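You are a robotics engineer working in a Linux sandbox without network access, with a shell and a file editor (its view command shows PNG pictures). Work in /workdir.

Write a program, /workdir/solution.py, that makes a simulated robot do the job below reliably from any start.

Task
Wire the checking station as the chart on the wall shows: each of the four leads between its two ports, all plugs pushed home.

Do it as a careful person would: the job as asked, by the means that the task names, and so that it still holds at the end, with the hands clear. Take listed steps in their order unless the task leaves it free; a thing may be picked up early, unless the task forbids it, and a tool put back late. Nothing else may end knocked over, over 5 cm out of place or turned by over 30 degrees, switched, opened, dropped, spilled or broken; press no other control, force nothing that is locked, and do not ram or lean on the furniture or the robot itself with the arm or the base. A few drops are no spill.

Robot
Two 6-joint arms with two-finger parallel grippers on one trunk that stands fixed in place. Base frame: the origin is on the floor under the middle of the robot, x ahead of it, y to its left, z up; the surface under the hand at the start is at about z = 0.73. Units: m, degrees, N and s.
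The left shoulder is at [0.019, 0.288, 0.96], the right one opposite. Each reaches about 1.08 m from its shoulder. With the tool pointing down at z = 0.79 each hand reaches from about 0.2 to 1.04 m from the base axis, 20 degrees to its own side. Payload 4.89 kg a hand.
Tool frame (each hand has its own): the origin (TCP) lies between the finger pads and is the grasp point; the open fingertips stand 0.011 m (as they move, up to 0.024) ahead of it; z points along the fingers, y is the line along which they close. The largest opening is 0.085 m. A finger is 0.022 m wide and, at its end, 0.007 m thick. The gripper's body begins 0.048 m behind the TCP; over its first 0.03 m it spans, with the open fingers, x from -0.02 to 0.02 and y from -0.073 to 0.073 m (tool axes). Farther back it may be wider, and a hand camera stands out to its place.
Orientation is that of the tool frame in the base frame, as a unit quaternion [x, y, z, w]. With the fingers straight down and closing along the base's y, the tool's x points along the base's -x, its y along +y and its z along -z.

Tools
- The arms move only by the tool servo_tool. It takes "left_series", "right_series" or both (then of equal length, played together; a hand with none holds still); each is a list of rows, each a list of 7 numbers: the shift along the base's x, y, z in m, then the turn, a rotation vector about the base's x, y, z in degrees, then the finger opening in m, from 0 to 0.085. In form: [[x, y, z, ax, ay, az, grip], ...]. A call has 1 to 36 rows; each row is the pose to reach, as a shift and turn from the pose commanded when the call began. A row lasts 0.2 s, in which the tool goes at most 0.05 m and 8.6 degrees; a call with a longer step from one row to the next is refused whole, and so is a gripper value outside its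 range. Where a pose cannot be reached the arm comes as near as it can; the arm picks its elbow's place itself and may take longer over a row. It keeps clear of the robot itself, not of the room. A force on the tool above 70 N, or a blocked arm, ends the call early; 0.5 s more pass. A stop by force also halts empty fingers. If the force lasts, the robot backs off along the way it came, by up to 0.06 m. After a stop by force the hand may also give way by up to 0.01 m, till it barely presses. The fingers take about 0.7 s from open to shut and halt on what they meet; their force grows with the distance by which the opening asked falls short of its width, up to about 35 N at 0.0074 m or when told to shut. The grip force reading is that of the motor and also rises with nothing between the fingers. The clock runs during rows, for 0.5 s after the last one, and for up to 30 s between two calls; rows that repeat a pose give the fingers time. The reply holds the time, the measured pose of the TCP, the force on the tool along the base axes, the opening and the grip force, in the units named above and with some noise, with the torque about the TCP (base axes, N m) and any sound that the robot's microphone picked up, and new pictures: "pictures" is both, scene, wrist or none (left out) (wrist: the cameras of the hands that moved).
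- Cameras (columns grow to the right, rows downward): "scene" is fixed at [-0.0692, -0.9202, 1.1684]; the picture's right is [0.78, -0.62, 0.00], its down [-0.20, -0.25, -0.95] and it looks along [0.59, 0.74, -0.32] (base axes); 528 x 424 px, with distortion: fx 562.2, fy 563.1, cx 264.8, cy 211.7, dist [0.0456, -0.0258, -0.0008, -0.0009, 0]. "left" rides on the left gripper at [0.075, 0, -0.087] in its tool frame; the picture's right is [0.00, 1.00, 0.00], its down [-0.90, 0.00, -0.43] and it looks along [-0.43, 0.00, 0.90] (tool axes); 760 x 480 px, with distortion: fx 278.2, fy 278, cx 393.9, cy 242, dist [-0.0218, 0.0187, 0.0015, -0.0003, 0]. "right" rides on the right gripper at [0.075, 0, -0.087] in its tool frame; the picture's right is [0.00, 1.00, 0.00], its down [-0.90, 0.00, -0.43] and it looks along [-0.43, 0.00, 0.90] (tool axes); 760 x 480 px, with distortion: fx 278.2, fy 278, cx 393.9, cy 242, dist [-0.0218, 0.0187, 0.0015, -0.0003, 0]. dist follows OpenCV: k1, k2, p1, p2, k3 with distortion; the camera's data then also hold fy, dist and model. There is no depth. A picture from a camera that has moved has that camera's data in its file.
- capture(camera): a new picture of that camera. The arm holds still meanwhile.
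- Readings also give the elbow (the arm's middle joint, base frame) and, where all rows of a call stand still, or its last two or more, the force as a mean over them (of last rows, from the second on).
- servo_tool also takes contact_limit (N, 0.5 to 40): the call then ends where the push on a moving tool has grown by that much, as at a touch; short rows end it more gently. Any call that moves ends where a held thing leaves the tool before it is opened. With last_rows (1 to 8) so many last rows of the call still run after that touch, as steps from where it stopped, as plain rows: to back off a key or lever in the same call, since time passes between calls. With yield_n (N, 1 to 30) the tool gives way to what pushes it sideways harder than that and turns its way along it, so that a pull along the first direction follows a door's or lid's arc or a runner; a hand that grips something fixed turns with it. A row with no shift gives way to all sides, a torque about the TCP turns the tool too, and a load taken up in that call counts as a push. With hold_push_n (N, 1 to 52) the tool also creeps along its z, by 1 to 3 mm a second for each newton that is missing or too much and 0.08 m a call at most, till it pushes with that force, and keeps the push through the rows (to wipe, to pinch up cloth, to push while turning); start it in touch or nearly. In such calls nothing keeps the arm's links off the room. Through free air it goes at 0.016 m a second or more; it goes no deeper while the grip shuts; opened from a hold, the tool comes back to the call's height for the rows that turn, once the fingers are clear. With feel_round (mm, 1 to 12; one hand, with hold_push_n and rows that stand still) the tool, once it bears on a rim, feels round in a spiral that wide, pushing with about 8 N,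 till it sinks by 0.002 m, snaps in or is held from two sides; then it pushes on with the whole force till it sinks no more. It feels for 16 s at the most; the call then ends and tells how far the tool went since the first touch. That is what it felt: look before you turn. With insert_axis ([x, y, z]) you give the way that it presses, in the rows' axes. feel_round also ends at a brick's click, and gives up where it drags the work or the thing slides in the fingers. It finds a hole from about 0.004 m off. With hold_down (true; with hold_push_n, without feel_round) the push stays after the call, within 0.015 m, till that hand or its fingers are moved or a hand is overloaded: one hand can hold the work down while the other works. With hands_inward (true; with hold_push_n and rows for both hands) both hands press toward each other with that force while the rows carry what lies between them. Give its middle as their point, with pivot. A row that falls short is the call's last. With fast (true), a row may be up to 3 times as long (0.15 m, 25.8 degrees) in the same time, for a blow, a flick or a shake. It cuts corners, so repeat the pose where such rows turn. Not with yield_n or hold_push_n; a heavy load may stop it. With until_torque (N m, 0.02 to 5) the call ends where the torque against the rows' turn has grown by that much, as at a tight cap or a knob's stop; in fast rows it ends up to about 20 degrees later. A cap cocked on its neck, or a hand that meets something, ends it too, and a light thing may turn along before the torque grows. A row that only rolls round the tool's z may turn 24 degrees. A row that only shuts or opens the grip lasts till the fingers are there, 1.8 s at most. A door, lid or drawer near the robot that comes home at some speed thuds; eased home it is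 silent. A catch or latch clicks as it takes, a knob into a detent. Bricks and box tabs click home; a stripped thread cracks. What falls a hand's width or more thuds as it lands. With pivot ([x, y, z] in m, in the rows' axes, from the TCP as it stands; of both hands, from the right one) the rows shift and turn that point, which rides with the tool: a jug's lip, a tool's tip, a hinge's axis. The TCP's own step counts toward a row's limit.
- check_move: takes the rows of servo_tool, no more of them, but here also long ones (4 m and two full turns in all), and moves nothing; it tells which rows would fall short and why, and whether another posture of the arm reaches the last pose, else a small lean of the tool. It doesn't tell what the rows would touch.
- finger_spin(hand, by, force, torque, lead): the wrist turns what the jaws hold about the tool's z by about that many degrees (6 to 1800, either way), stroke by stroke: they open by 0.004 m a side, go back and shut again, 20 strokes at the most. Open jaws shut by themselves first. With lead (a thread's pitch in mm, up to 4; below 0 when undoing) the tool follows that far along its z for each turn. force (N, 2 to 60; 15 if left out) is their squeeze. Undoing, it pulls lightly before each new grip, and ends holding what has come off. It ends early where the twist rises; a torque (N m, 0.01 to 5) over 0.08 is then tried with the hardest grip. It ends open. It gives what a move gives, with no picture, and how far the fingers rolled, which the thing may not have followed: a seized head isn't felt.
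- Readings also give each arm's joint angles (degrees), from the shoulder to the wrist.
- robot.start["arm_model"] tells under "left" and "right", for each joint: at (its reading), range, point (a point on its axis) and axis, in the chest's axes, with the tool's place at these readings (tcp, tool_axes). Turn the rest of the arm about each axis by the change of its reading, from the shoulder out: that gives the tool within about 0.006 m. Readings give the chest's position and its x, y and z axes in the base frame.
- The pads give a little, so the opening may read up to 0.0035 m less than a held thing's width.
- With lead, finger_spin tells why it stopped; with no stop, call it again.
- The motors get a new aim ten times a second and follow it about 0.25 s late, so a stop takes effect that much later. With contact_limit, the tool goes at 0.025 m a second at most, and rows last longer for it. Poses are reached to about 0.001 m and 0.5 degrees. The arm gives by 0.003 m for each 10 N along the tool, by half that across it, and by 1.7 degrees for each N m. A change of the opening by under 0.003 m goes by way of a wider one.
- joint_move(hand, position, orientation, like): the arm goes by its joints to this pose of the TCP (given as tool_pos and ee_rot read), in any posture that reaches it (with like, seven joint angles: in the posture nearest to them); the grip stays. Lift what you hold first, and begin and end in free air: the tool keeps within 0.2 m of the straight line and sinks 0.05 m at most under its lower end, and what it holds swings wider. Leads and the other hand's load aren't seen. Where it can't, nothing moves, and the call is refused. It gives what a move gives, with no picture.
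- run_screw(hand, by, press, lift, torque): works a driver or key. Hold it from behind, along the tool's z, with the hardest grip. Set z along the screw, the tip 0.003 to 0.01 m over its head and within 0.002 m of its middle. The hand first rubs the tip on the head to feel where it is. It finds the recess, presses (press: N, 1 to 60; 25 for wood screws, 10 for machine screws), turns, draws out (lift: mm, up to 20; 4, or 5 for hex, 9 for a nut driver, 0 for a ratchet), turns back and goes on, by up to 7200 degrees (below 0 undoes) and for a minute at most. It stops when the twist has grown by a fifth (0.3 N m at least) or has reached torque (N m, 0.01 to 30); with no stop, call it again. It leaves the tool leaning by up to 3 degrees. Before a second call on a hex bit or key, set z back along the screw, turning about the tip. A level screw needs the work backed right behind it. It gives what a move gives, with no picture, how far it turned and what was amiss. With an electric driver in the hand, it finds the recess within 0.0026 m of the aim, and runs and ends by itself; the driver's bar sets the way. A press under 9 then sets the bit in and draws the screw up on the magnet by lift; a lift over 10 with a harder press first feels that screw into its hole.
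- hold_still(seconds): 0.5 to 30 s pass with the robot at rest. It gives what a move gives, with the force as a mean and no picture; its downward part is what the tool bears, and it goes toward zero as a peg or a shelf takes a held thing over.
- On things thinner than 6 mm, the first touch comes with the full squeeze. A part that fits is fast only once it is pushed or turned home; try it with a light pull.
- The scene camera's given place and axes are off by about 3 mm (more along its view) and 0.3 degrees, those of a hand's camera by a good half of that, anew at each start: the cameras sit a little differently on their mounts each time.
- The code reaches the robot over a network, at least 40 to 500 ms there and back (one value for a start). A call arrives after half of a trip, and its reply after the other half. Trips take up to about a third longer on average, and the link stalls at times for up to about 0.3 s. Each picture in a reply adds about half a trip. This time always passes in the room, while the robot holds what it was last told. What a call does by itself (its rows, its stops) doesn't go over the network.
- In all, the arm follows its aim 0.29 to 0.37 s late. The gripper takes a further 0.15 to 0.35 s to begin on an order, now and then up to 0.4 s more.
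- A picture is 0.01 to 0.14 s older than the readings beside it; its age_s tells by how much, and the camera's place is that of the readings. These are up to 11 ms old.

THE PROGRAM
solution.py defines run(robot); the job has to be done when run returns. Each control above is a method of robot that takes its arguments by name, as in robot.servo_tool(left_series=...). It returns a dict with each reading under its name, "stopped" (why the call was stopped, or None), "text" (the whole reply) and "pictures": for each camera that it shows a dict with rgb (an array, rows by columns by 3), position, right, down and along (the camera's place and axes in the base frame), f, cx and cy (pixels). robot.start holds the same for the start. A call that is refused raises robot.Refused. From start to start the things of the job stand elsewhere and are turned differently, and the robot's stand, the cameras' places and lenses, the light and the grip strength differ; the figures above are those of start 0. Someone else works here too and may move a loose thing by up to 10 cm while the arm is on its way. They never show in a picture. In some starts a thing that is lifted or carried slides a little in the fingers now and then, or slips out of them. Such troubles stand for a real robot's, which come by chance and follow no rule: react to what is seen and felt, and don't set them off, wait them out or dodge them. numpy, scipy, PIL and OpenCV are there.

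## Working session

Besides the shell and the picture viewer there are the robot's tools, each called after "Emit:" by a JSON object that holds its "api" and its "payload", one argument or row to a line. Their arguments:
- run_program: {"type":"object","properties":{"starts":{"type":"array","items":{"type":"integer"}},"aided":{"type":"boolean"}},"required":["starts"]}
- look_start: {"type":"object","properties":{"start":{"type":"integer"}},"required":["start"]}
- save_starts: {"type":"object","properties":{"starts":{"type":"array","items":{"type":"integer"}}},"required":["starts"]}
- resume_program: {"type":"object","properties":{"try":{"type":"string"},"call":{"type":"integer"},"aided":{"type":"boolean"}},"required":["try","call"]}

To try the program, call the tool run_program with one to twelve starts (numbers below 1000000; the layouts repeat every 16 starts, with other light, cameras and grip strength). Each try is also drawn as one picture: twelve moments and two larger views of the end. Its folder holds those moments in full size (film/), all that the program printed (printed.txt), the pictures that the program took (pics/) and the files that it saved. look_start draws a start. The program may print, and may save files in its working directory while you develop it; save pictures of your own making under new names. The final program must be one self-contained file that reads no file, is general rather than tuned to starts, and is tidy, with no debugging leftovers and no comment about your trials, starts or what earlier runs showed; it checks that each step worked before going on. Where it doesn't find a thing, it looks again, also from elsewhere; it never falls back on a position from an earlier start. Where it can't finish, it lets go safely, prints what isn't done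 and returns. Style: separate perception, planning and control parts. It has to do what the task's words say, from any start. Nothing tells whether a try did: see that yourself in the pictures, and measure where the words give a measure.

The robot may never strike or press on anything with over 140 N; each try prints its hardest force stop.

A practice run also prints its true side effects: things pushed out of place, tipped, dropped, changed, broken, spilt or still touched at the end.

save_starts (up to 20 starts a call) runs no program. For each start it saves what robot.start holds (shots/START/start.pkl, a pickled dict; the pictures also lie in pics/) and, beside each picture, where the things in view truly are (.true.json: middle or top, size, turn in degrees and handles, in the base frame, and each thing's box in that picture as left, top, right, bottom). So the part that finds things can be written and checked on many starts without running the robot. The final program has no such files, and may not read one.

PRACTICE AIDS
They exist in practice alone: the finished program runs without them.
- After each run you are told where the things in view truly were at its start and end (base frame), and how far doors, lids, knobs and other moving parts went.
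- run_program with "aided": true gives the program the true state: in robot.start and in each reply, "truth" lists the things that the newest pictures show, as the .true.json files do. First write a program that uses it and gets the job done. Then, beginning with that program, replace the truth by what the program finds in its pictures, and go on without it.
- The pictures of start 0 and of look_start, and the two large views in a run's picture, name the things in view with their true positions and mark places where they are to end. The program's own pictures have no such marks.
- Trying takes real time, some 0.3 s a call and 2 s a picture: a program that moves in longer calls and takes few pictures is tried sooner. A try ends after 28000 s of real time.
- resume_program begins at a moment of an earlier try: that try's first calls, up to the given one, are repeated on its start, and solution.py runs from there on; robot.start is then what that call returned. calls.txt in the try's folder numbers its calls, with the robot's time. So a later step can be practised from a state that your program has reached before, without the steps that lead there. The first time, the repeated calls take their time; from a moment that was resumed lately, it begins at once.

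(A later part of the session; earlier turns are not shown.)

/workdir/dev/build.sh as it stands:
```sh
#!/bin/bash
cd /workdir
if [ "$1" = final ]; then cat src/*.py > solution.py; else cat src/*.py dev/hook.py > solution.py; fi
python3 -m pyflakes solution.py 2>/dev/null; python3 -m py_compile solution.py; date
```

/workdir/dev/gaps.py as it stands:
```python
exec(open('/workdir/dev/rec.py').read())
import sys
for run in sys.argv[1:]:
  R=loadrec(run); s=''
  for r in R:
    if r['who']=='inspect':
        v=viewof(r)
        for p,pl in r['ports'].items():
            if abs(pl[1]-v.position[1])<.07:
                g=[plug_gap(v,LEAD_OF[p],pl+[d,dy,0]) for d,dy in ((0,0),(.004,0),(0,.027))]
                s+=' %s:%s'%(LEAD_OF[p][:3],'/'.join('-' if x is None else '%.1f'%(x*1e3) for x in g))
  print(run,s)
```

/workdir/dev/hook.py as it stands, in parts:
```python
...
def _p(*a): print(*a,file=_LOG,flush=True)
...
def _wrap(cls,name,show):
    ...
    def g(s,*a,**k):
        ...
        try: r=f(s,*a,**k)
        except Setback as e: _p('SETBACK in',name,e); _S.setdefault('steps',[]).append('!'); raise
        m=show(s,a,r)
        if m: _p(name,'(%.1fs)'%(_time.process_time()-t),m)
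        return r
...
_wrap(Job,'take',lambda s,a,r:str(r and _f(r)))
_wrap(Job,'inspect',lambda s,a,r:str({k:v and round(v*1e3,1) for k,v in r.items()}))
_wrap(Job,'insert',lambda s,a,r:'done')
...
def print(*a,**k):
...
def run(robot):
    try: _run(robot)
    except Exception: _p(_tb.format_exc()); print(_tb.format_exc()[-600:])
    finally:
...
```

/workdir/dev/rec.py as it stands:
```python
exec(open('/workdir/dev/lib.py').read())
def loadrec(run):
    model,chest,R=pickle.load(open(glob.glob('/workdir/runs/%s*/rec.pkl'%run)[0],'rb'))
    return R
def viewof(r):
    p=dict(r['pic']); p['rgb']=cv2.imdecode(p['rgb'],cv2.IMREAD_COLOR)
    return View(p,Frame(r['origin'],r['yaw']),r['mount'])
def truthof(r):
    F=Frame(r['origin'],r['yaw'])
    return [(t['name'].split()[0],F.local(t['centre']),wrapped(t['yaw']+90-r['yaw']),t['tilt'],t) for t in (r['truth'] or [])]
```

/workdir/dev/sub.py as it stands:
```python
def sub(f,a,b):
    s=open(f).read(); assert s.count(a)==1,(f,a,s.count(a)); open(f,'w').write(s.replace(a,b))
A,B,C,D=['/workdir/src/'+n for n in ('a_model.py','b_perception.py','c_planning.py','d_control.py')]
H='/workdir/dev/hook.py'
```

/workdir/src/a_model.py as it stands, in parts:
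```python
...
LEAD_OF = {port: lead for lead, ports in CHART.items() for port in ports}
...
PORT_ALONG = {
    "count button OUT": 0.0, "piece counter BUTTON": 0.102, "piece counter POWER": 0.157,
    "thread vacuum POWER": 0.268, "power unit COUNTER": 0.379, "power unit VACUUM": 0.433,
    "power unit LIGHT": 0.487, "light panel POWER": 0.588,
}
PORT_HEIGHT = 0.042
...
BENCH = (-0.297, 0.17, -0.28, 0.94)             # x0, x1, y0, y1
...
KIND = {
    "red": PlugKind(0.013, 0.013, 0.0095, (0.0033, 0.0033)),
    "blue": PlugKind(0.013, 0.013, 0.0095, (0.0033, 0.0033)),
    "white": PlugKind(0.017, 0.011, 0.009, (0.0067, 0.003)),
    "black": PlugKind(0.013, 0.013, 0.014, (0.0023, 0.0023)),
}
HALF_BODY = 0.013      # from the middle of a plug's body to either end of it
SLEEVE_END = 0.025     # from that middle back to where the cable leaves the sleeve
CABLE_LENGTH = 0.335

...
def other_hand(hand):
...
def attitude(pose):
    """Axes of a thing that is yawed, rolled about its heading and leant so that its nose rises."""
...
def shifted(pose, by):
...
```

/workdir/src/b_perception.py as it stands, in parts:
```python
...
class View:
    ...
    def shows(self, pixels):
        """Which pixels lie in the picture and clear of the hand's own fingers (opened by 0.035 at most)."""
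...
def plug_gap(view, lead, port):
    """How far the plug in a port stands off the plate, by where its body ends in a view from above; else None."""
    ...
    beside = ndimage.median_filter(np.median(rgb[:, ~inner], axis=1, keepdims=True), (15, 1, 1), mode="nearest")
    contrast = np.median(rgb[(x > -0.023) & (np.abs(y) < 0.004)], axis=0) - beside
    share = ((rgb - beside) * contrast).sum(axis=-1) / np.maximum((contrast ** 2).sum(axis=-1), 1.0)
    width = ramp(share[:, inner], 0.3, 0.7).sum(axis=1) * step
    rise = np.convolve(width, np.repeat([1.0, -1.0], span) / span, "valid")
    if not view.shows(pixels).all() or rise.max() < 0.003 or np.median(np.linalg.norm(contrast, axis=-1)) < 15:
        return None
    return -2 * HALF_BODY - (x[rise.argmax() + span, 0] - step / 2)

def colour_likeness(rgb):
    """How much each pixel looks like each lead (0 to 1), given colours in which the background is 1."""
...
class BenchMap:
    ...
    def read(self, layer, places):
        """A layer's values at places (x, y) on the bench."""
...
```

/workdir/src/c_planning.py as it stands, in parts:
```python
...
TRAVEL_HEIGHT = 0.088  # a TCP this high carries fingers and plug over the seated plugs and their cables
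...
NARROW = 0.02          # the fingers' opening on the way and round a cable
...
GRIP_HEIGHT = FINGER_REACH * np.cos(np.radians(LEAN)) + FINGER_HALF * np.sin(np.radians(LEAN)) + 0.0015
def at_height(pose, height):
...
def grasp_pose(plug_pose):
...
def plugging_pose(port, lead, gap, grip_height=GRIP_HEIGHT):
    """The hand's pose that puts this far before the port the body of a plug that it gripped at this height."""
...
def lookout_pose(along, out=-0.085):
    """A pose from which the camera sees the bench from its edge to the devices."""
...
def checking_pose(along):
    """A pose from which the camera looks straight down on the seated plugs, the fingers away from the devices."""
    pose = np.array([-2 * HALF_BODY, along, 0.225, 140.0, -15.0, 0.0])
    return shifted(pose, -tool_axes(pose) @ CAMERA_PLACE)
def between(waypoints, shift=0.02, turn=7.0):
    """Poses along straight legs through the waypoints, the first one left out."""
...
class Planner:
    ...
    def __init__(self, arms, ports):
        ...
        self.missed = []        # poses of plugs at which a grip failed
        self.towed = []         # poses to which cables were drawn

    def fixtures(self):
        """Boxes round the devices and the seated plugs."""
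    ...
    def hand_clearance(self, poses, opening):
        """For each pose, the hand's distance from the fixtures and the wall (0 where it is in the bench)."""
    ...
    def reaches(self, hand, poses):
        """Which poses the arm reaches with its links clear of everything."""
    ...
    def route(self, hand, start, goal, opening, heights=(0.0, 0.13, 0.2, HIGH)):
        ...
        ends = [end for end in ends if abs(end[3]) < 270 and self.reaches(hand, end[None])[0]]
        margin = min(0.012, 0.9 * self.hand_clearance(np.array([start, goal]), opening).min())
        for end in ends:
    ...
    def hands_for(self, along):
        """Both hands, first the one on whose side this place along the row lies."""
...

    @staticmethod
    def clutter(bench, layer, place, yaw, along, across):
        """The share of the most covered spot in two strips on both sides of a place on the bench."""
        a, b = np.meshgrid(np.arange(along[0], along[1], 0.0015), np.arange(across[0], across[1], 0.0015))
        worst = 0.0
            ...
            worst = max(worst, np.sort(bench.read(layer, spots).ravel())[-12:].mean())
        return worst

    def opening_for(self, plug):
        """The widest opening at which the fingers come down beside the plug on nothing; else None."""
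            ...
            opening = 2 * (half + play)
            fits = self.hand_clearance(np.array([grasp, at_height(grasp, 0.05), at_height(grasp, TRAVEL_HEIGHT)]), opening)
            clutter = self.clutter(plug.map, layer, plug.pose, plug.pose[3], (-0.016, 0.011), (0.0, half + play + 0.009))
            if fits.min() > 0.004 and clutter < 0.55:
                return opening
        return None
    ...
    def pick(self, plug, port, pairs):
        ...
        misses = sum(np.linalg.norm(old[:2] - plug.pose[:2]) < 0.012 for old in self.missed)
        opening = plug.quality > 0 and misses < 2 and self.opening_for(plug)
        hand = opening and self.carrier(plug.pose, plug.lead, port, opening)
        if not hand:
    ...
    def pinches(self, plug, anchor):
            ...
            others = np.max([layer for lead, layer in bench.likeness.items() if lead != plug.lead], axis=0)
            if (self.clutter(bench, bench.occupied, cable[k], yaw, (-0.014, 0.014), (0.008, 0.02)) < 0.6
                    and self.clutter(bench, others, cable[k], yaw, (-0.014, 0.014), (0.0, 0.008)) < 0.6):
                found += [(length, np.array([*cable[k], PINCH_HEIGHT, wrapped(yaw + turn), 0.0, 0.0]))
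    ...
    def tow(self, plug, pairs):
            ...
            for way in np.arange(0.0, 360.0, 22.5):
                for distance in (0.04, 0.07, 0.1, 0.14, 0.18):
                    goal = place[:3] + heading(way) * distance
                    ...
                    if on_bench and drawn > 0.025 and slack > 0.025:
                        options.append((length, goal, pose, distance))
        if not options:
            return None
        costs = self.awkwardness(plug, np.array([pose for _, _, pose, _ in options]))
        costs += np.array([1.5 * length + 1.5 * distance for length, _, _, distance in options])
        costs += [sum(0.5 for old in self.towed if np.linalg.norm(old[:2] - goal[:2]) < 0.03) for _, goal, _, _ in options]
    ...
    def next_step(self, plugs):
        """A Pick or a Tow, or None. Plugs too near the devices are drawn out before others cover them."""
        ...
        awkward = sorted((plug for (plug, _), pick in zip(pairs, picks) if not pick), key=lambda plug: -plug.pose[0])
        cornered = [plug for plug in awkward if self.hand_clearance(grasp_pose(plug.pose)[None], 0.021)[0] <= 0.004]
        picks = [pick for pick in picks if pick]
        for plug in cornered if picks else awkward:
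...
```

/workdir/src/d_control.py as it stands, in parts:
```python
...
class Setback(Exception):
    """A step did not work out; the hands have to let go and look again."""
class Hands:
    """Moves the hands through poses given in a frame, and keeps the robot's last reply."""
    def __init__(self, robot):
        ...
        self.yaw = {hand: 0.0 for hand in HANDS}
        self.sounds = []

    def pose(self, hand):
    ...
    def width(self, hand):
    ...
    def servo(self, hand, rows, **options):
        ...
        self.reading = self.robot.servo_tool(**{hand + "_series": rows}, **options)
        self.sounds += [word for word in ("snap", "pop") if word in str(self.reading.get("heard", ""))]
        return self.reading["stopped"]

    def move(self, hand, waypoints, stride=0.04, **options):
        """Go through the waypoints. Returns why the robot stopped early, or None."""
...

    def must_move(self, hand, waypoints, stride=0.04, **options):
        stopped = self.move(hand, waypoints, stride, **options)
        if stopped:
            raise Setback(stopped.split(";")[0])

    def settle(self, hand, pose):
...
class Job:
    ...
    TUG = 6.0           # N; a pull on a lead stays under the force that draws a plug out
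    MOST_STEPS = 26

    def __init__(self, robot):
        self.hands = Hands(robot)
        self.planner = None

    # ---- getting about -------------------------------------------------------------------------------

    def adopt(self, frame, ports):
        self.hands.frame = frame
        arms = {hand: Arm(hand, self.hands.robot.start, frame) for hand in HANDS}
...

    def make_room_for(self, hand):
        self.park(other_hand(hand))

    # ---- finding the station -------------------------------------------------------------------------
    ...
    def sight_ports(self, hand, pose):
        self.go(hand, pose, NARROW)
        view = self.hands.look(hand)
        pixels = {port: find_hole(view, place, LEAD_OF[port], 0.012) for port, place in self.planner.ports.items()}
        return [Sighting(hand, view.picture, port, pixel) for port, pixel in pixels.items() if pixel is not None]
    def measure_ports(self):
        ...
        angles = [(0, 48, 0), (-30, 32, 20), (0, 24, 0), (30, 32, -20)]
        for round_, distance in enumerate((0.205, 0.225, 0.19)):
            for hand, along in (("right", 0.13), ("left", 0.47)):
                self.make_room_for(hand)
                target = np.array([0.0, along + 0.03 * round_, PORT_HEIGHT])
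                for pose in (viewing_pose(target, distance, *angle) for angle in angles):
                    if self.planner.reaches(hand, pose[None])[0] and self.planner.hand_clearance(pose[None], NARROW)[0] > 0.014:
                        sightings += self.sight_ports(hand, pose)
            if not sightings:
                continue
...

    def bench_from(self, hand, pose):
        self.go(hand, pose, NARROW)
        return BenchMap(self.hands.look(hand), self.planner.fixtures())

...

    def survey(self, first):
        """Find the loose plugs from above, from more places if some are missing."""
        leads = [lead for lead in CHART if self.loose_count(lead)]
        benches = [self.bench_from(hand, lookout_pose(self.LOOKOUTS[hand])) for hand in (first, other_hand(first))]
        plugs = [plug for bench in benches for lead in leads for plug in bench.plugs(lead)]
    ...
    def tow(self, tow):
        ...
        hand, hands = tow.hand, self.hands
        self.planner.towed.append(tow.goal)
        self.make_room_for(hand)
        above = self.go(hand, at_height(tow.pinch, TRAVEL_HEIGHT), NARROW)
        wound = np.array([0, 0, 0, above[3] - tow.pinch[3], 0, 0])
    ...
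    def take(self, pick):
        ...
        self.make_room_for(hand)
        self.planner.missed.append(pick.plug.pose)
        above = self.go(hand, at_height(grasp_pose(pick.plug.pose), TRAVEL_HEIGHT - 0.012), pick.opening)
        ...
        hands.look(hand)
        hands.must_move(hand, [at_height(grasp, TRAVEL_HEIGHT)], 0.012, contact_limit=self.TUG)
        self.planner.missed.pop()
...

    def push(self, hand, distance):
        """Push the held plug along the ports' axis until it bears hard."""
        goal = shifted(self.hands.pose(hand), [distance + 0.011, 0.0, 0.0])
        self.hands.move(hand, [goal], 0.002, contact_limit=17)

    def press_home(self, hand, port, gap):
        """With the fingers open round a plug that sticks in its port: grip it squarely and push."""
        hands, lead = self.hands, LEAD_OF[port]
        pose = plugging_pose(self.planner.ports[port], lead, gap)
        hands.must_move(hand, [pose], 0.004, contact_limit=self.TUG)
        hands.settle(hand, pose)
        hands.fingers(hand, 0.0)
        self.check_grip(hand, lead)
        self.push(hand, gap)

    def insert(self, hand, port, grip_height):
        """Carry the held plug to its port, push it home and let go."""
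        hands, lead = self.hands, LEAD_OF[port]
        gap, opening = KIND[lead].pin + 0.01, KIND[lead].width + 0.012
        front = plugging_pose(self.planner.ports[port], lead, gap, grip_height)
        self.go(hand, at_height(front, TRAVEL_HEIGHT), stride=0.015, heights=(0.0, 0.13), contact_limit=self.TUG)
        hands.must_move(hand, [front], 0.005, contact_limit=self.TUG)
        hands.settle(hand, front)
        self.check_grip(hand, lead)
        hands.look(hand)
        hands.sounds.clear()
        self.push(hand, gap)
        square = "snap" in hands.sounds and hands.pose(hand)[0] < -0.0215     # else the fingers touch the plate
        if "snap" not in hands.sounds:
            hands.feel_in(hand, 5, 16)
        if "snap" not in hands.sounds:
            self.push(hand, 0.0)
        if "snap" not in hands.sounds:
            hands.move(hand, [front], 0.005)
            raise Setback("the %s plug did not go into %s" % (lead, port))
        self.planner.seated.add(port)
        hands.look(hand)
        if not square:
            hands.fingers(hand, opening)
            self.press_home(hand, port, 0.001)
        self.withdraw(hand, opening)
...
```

View /tmp/a.png

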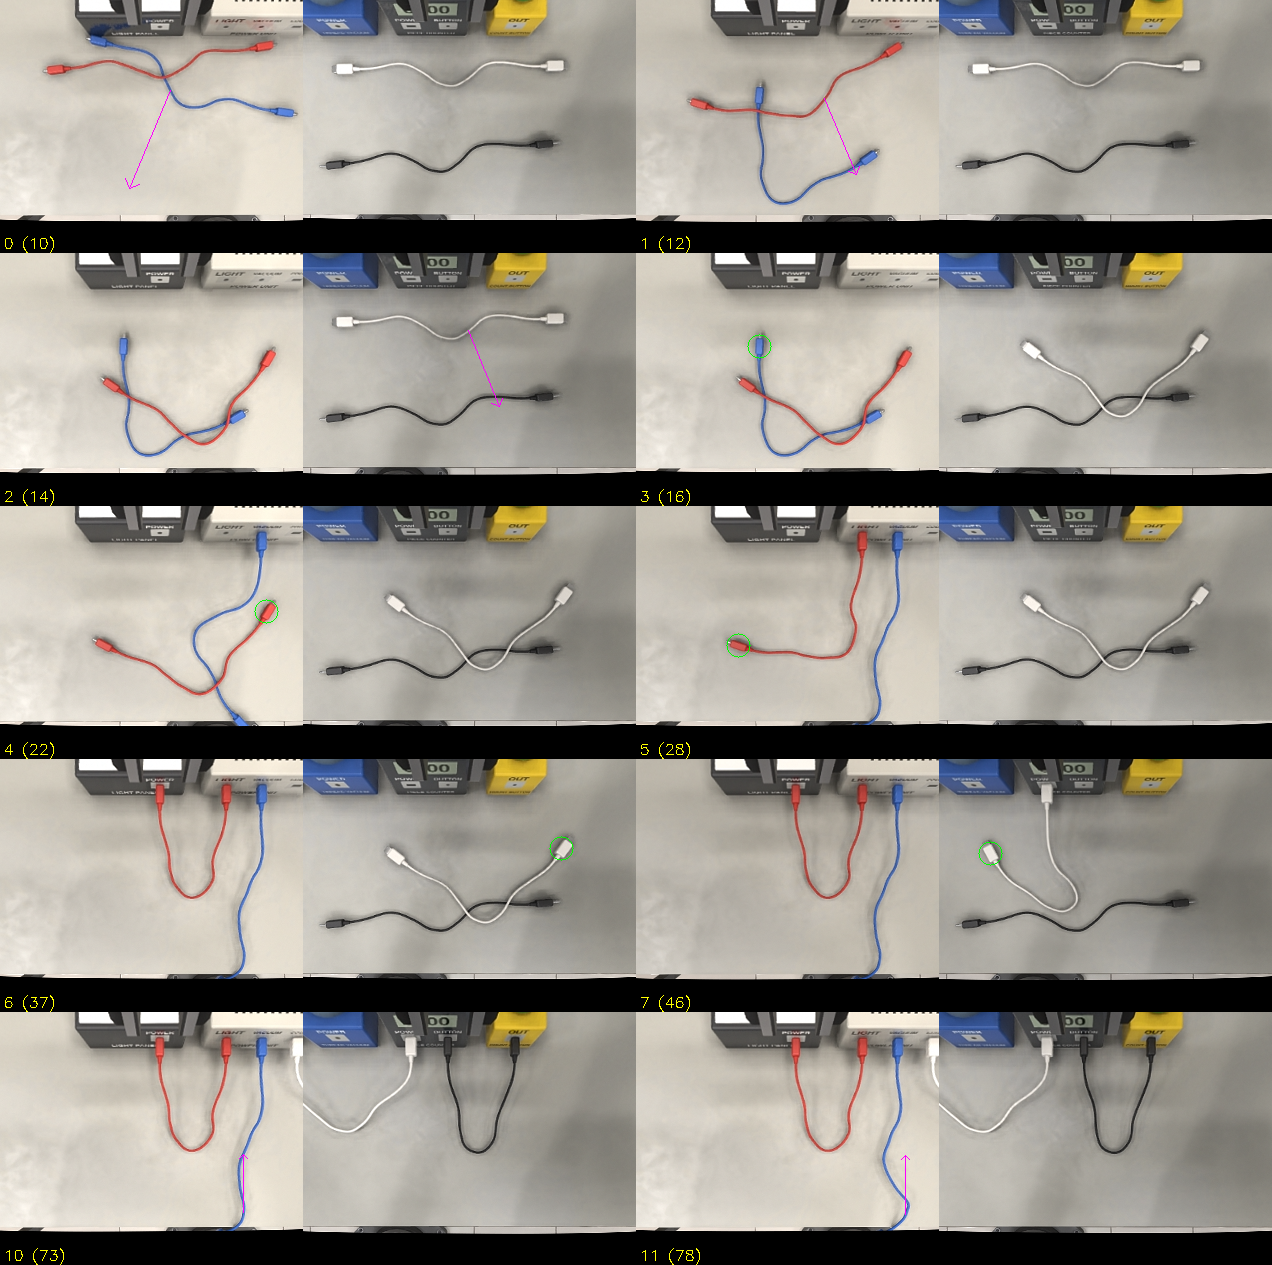

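```bash
cd /workdir && python3 - <<'E'
exec(open('/workdir/dev/sub.py').read())
sub(B,'''    contrast = np.median(rgb[(x > -0.023) & (np.abs(y) < 0.004)], axis=0) - beside
''','''    colour = np.median(rgb[(x > -0.023) & (np.abs(y) < 0.004)], axis=0)
    contrast = colour - beside
''')
sub(B,'''    if not view.shows(pixels).all() or rise.max() < 0.003 or np.median(np.linalg.norm(contrast, axis=-1)) < 15:
        return None
    return -2 * HALF_BODY - (x[rise.argmax() + span, 0] - step / 2)''','''    likeness = colour_likeness(colour / np.maximum(np.median(beside, axis=(0, 1)), 1.0))[lead]
    if not view.shows(pixels).all() or rise.max() < 0.003 or likeness < 0.1:
        return None
    return -BODY_END - (x[rise.argmax() + span, 0] - step / 2)''')
sub(A,"CABLE_LENGTH = 0.335","BODY_END = 0.027       # from the plate to the outer end of a body that is home\nCABLE_LENGTH = 0.335")
sub(C,"np.array([-2 * HALF_BODY, along, 0.225,","np.array([-BODY_END, along, 0.225,")
# route margin never zero
sub(C,"margin = min(0.012, 0.9 * self.hand_clearance(np.array([start, goal]), opening).min())","margin = np.clip(0.9 * self.hand_clearance(np.array([start, goal]), opening).min(), 0.001, 0.012)")
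sub(C,"        self.towed = []         # poses to which cables were drawn\n","        self.towed = []         # poses to which cables were drawn\n        self.fussy = True       # whether the fingers must have bare bench to come down on\n")
sub(C,'''    @staticmethod
    def clutter(bench, layer, place, yaw, along, across):
        """The share of the most covered spot in two strips on both sides of a place on the bench."""
''','''    def is_bare(self, bench, layer, place, yaw, along, across):
        """Whether a layer of the map shows nothing in two strips on both sides of a place on the bench."""
''')
sub(C,"        return worst\n","        return worst < 0.58 or not self.fussy\n")
sub(C,'''            fits = self.hand_clearance(np.array([grasp, at_height(grasp, 0.05), at_height(grasp, TRAVEL_HEIGHT)]), opening)
            clutter = self.clutter(plug.map, layer, plug.pose, plug.pose[3], (-0.016, 0.011), (0.0, half + play + 0.009))
            if fits.min() > 0.004 and clutter < 0.55:
''','''            descent = np.array([grasp, at_height(grasp, 0.05), at_height(grasp, TRAVEL_HEIGHT)])
            if self.hand_clearance(descent, opening).min() > 0.004 and self.is_bare(
                    plug.map, layer, plug.pose, plug.pose[3], (-0.018, 0.01), (0.0, half + play + 0.009)):
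''')
sub(C,'''            if (self.clutter(bench, bench.occupied, cable[k], yaw, (-0.014, 0.014), (0.008, 0.02)) < 0.6
                    and self.clutter(bench, others, cable[k], yaw, (-0.014, 0.014), (0.0, 0.008)) < 0.6):''','''            if (self.is_bare(bench, bench.occupied, cable[k], yaw, (-0.014, 0.014), (0.008, 0.02))
                    and self.is_bare(bench, others, cable[k], yaw, (-0.014, 0.014), (0.0, 0.008))):''')
sub(C,"        opening = plug.quality > 0 and misses < 2 and self.opening_for(plug)\n","        on_bench = plug.quality > 0 and plug.pose[0] > BENCH[0]\n        opening = on_bench and (misses < 2 or not self.fussy) and self.opening_for(plug)\n")
sub(C,"for distance in (0.04, 0.07, 0.1, 0.14, 0.18):","for distance in (0.04, 0.07, 0.1, 0.14, 0.18, 0.23, 0.28):")
sub(C,'''                        options.append((length, goal, pose, distance))
''','''                        spring = 0.0 if anchor is None else 4.0 * max(0.0, slack - 0.05)
                        options.append((length, goal, pose, 1.5 * (length + distance) + spring))
''')
sub(C,"costs += np.array([1.5 * length + 1.5 * distance for length, _, _, distance in options])","costs += [effort for _, _, _, effort in options]")
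sub(C,'''        cornered = [plug for plug in awkward if self.hand_clearance(grasp_pose(plug.pose)[None], 0.021)[0] <= 0.004]
''','''        cornered = [plug for plug in awkward if self.hand_clearance(grasp_pose(plug.pose)[None], 0.021)[0] <= 0.004]
''')
sub(D,"        self.sounds = []\n","        self.snapped = False\n")
sub(D,'''        self.sounds += [word for word in ("snap", "pop") if word in str(self.reading.get("heard", ""))]
''','''        self.snapped |= "snap" in str(self.reading.get("heard", ""))
''')
s=open(D).read()
i=s.index("    def move(self"); j=s.index("    def must_move")
s=s[:i]+'''    def follow(self, hand, poses, **options):
        start = self.pose(hand)
        turns = Rotation.from_matrix(attitude(poses) @ attitude(start).T).as_rotvec(degrees=True)
        rows = list(np.hstack([(poses[:, :3] - start[:3]) @ self.frame.axes.T, turns @ self.frame.axes.T]))
        return self.servo(hand, rows + rows[-1:], **options)

    def move(self, hand, waypoints, stride=0.04, **options):
        """Go through the waypoints. Returns why the robot stopped early, or None."""
        poses = np.vstack([self.pose(hand), between([self.pose(hand), *waypoints], stride)])
        for first in range(1, len(poses), 20):
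            stopped = self.follow(hand, poses[first:first + 20], **options)
            if stopped:
                return stopped.split(";")[0]
            errors = np.abs(poses[:first + 20] - self.pose(hand)) @ [1, 1, 1, 0.002, 0.002, 0.002]
            if errors[-1] > 0.016 and "out of reach" in self.reading["text"]:
                back = poses[errors.argmin()::-1][:12]
                self.follow(hand, between([self.pose(hand), *back], stride)[:30])
                return "the arm fell short"
        return None

'''+s[j:]
s=s.replace('raise Setback(stopped.split(";")[0])','raise Setback(stopped)')
i=s.index("    def push(self")
s=s[:i]+'''    def push(self, hand, distance):
        """Push the held plug along the ports' axis until it bears hard. Returns how far it went."""
        start = self.hands.pose(hand)
        self.hands.move(hand, [shifted(start, [distance + 0.011, 0.0, 0.0])], 0.002, contact_limit=17)
        return self.hands.pose(hand)[0] - start[0]

    def press_home(self, hand, port, gap):
        """Grip squarely a plug that sticks in its port, and push it. Returns how far it went."""
        hands, lead = self.hands, LEAD_OF[port]
        pose = plugging_pose(self.planner.ports[port], lead, gap)
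        hands.must_move(hand, [pose], 0.004, contact_limit=self.TUG)
        hands.settle(hand, pose)
        hands.fingers(hand, 0.0)
        if hands.width(hand) < 0.008:
            self.planner.seated.discard(port)
            raise Setback("no plug sticks in %s" % port)
        return self.push(hand, gap)

    def insert(self, hand, port, grip_height):
        """Carry the held plug to its port, push it home and let go."""
        hands, lead = self.hands, LEAD_OF[port]
        gap, opening = KIND[lead].pin + 0.01, KIND[lead].width + 0.012
        front = plugging_pose(self.planner.ports[port], lead, gap, grip_height)
        self.go(hand, at_height(front, TRAVEL_HEIGHT), stride=0.015, heights=(0.0, 0.13), contact_limit=self.TUG)
        hands.must_move(hand, [front], 0.005, contact_limit=self.TUG)
        hands.settle(hand, front)
        self.check_grip(hand, lead)
        hands.snapped = False
        self.push(hand, gap)
        square = hands.snapped and hands.pose(hand)[0] < -0.0215     # any nearer, the fingers touch the plate
        if not hands.snapped:
            self.check_grip(hand, lead)
            hands.feel_in(hand, 5, 16)
        if not hands.snapped:
            self.push(hand, 0.0)
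        if not hands.snapped:
            hands.move(hand, [front], 0.005)
            raise Setback("the %s plug did not go into %s" % (lead, port))
        self.planner.seated.add(port)
        self.in_port = True
        if not square:
            hands.fingers(hand, opening)
            self.press_home(hand, port, 0.001)
        self.withdraw(hand, opening)

    def recover(self, hand):
        """After a setback: put down what the hand carries, let go and get clear."""
        hands = self.hands
        pose = hands.pose(hand)
        if hands.grip[hand] == 0.0:
            if hands.width(hand) > 0.008 and pose[2] > 0.04 and not self.in_port:
                hands.move(hand, [np.array([min(pose[0], -0.11), *pose[1:]])], 0.005, contact_limit=self.TUG)
                hands.move(hand, [at_height(hands.pose(hand), GRIP_HEIGHT + 0.002)], 0.005, contact_limit=4)
            hands.fingers(hand, max(NARROW, hands.width(hand) + 0.01))
        pose = hands.pose(hand)
        if pose[2] < 0.14:
            up = at_height(pose, max(pose[2], TRAVEL_HEIGHT))
            hands.move(hand, [up, np.array([min(up[0], -0.07), *up[1:]])], 0.005, contact_limit=15)

    # ---- the whole job -------------------------------------------------------------------------------

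    def inspect(self):
        """Look down on the seated plugs. Returns the ports whose plugs are not plainly home, with their gaps."""
        gaps = {}
        for along in (0.05, 0.21, 0.43, 0.56):
            ports = [port for port in self.planner.seated - self.firm if abs(PORT_ALONG[port] - along) < 0.06]
            if ports:
                hand = self.engage(self.planner.hands_for(along)[0])
                self.go(hand, checking_pose(along), NARROW)
                view = self.hands.look(hand)
                gaps.update({port: plug_gap(view, LEAD_OF[port], self.planner.ports[port]) for port in ports})
        return {port: max(gap or 0.002, 0.0) for port, gap in gaps.items() if gap is None or abs(gap) > 0.0015}

    def try_plug(self, port, gap):
        """Push once more on a plug that is in doubt; it is firm if it does not give."""
        place, lead = self.planner.ports[port], LEAD_OF[port]
        hand, opening = self.engage(self.planner.hands_for(place[1])[0]), KIND[lead].width + 0.012
        self.go(hand, at_height(plugging_pose(place, lead, gap), TRAVEL_HEIGHT), opening)
        self.in_port = True
        if self.press_home(hand, port, gap) < 0.0012:
            self.firm.add(port)
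        self.withdraw(hand, opening)

    def advance(self):
        """Do the next step. Returns True when all plugs are in and checked."""
        self.in_port = False
        planner = self.planner
        if len(planner.seated) < len(PORT_ALONG):
            plugs = self.survey()
            planner.fussy = True
            step = planner.next_step(plugs)
            if step is None:
                planner.fussy = False
                step = planner.next_step(plugs)
            if step is not None:
                self.firm.clear()
                hand = self.engage(step.hand)
                if isinstance(step, Tow):
                    self.tow(step)
                else:
                    self.insert(hand, step.port, self.take(step))
                return False
            self.idle += 1
        doubtful = self.inspect()
        for port, gap in doubtful.items():
            self.try_plug(port, gap)
        return not doubtful and len(planner.seated) == len(PORT_ALONG)

    def wire(self):
        """Returns whether the station is wired and checked."""
        self.find_station()
        self.measure_ports()
        for _ in range(self.MOST_STEPS):
            try:
                if self.advance():
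                    return True
            except (Setback, self.hands.robot.Refused) as setback:
                print("Setback:", setback)
                self.recover(self.hand)
            if self.idle >= 3:
                break
        return False

    def finish(self):
        """Leave both hands empty and clear of the work."""
        if self.planner:
            for hand in (self.hand, other_hand(self.hand)):
                self.recover(hand)
                self.park(hand)


def run(robot):
    job, wired = Job(robot), False
    try:
        try:
            wired = job.wire()
        finally:
            job.finish()
    except (Setback, robot.Refused) as setback:
        print("Stopped:", setback)
    empty = [port for port in PORT_ALONG if not job.planner or port not in job.planner.seated]
    if wired:
        print("All four leads are plugged in and checked.")
    elif empty:
        print("Not done: no plug in " + ", ".join(empty))
    else:
        print("Not done: the plugs are in, but not all were seen or felt to be home.")
'''
s=s.replace('''    def make_room_for(self, hand):
        self.park(other_hand(hand))
''','''    def engage(self, hand):
        """Make this hand the working one; the other gets out of its way."""
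        self.hand = other_hand(hand)
        self.park(self.hand)
        self.hand = hand
        return hand
''')
s=s.replace("        self.planner.towed.append(tow.goal)\n        self.make_room_for(hand)\n","        self.planner.towed.append(tow.goal)\n")
s=s.replace("        self.make_room_for(hand)\n        self.planner.missed","        self.planner.missed")
s=s.replace("self.make_room_for(hand)","self.engage(hand)")
s=s.replace("        hands.look(hand)\n        hands.must_move(hand, [at_height(grasp","        hands.must_move(hand, [at_height(grasp")
s=s.replace("        self.planner = None\n","""        self.planner = None
        self.hand = "right"     # the hand that moved last
        self.in_port = False    # whether the plug in its fingers sticks in a port
        self.firm = set()       # ports whose plugs did not give when pushed once more
        self.idle = 0           # surveys that showed nothing that could be done
""")
s=s.replace("    def survey(self, first):","    def survey(self):")
s=s.replace("benches = [self.bench_from(hand, lookout_pose(self.LOOKOUTS[hand])) for hand in (first, other_hand(first))]","order = self.hand, other_hand(self.hand)\n        benches = [self.bench_from(hand, lookout_pose(self.LOOKOUTS[hand])) for hand in order]")
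s=s.replace("    def bench_from(self, hand, pose):\n","    def bench_from(self, hand, pose):\n        self.hand = hand\n")
s=s.replace("MOST_STEPS = 26","MOST_STEPS = 32")
s=s.replace('''                    if self.planner.reaches(hand, pose[None])[0] and self.planner.hand_clearance(pose[None], NARROW)[0] > 0.014:
                        sightings += self.sight_ports(hand, pose)
''','''                    sightings += self.sight_ports(hand, pose)
''')
s=s.replace('''        self.go(hand, pose, NARROW)
        view = self.hands.look(hand)
        pixels =''','''        """The ports' holes as seen from this pose; none if the hand cannot get there."""
        if self.planner.hand_clearance(pose[None], NARROW)[0] < 0.014 or not self.planner.reaches(hand, pose[None])[0]:
            return []
        try:
            self.go(hand, pose, NARROW)
        except Setback:
            return []
        view = self.hands.look(hand)
        pixels =''')
s=s.replace("enumerate((0.205, 0.225, 0.19))","enumerate((0.205, 0.2, 0.225))").replace("along + 0.03 * round_, PORT_HEIGHT","along + (0.0, 0.04, -0.03)[round_], PORT_HEIGHT")
open(D,'w').write(s)
sub(H,"_wrap(Job,'inspect',lambda s,a,r:str({k:v and round(v*1e3,1) for k,v in r.items()}))","""_wrap(Job,'inspect',lambda s,a,r:'doubt '+str({k:float(round(v*1e3,1)) for k,v in r.items()}))
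_wrap(Job,'press_home',lambda s,a,r:_S['steps'].append('h') or 'went %.4f'%r)
_push=Job.push
def _push2(s,hand,d):
    if 'truth' in s.hands.robot.start and d>.005: s.hands.look(hand)
    return _push(s,hand,d)
Job.push=_push2
_feel=Hands.feel_in
def _feel2(s,*a): _S['steps'].append('f'); return _feel(s,*a)
Hands.feel_in=_feel2""")
sub(H,"except Setback as e: _p('SETBACK in',name,e); _S.setdefault('steps',[]).append('!'); raise","except Setback as e:\n            if _S.get('e') is not e: _p('SETBACK in',name,e); _S.setdefault('steps',[]).append('!')\n            _S['e']=e; raise")
sub(H,"print(_tb.format_exc()[-600:])","print(_tb.format_exc()[-300:])")
E
python3 dev/gaps.py 009_start2 009_start6; dev/build.sh; sed -n '/def measure_ports/,/not all ports/p' src/d_control.py
```

```text
009_start2  bla:-/-/- bla:0.2/4.2/- whi:-/-/- blu:0.2/4.2/- whi:-/-/- blu:-0.3/3.7/- red:0.2/4.2/- red:0.2/4.2/-
009_start6  bla:-/-/- bla:1.2/5.2/1.2 whi:-/-/- blu:1.2/5.2/- whi:-/-/- blu:-0.8/3.2/- red:-0.3/3.7/- red:0.2/4.2/-
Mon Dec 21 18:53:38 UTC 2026
    def measure_ports(self):
        """Look at the ports from several sides, which gives both their places and the cameras' mount errors."""
        sightings = []
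        angles = [(0, 48, 0), (-30, 32, 20), (0, 24, 0), (30, 32, -20)]
        for round_, distance in enumerate((0.205, 0.2, 0.225)):
            for hand, along in (("right", 0.13), ("left", 0.47)):
                self.engage(hand)
                target = np.array([0.0, along + (0.0, 0.04, -0.03)[round_], PORT_HEIGHT])
                for pose in (viewing_pose(target, distance, *angle) for angle in angles):
                    sightings += self.sight_ports(hand, pose)
            if not sightings:
                continue
            station, ports, mounts, misses = fit_ports(sightings, self.hands.frame)
            sightings = [sighting for sighting, miss in zip(sightings, misses) if miss < 1.5]
            views = [{id(s.picture) for s in sightings if s.hand == hand} for hand in HANDS]
            if min(map(len, views)) >= 3 and {s.port for s in sightings} == set(PORT_ALONG):
                self.hands.mounts = mounts
                self.adopt(station, ports)
                return
        raise Setback("not all ports were found")
```

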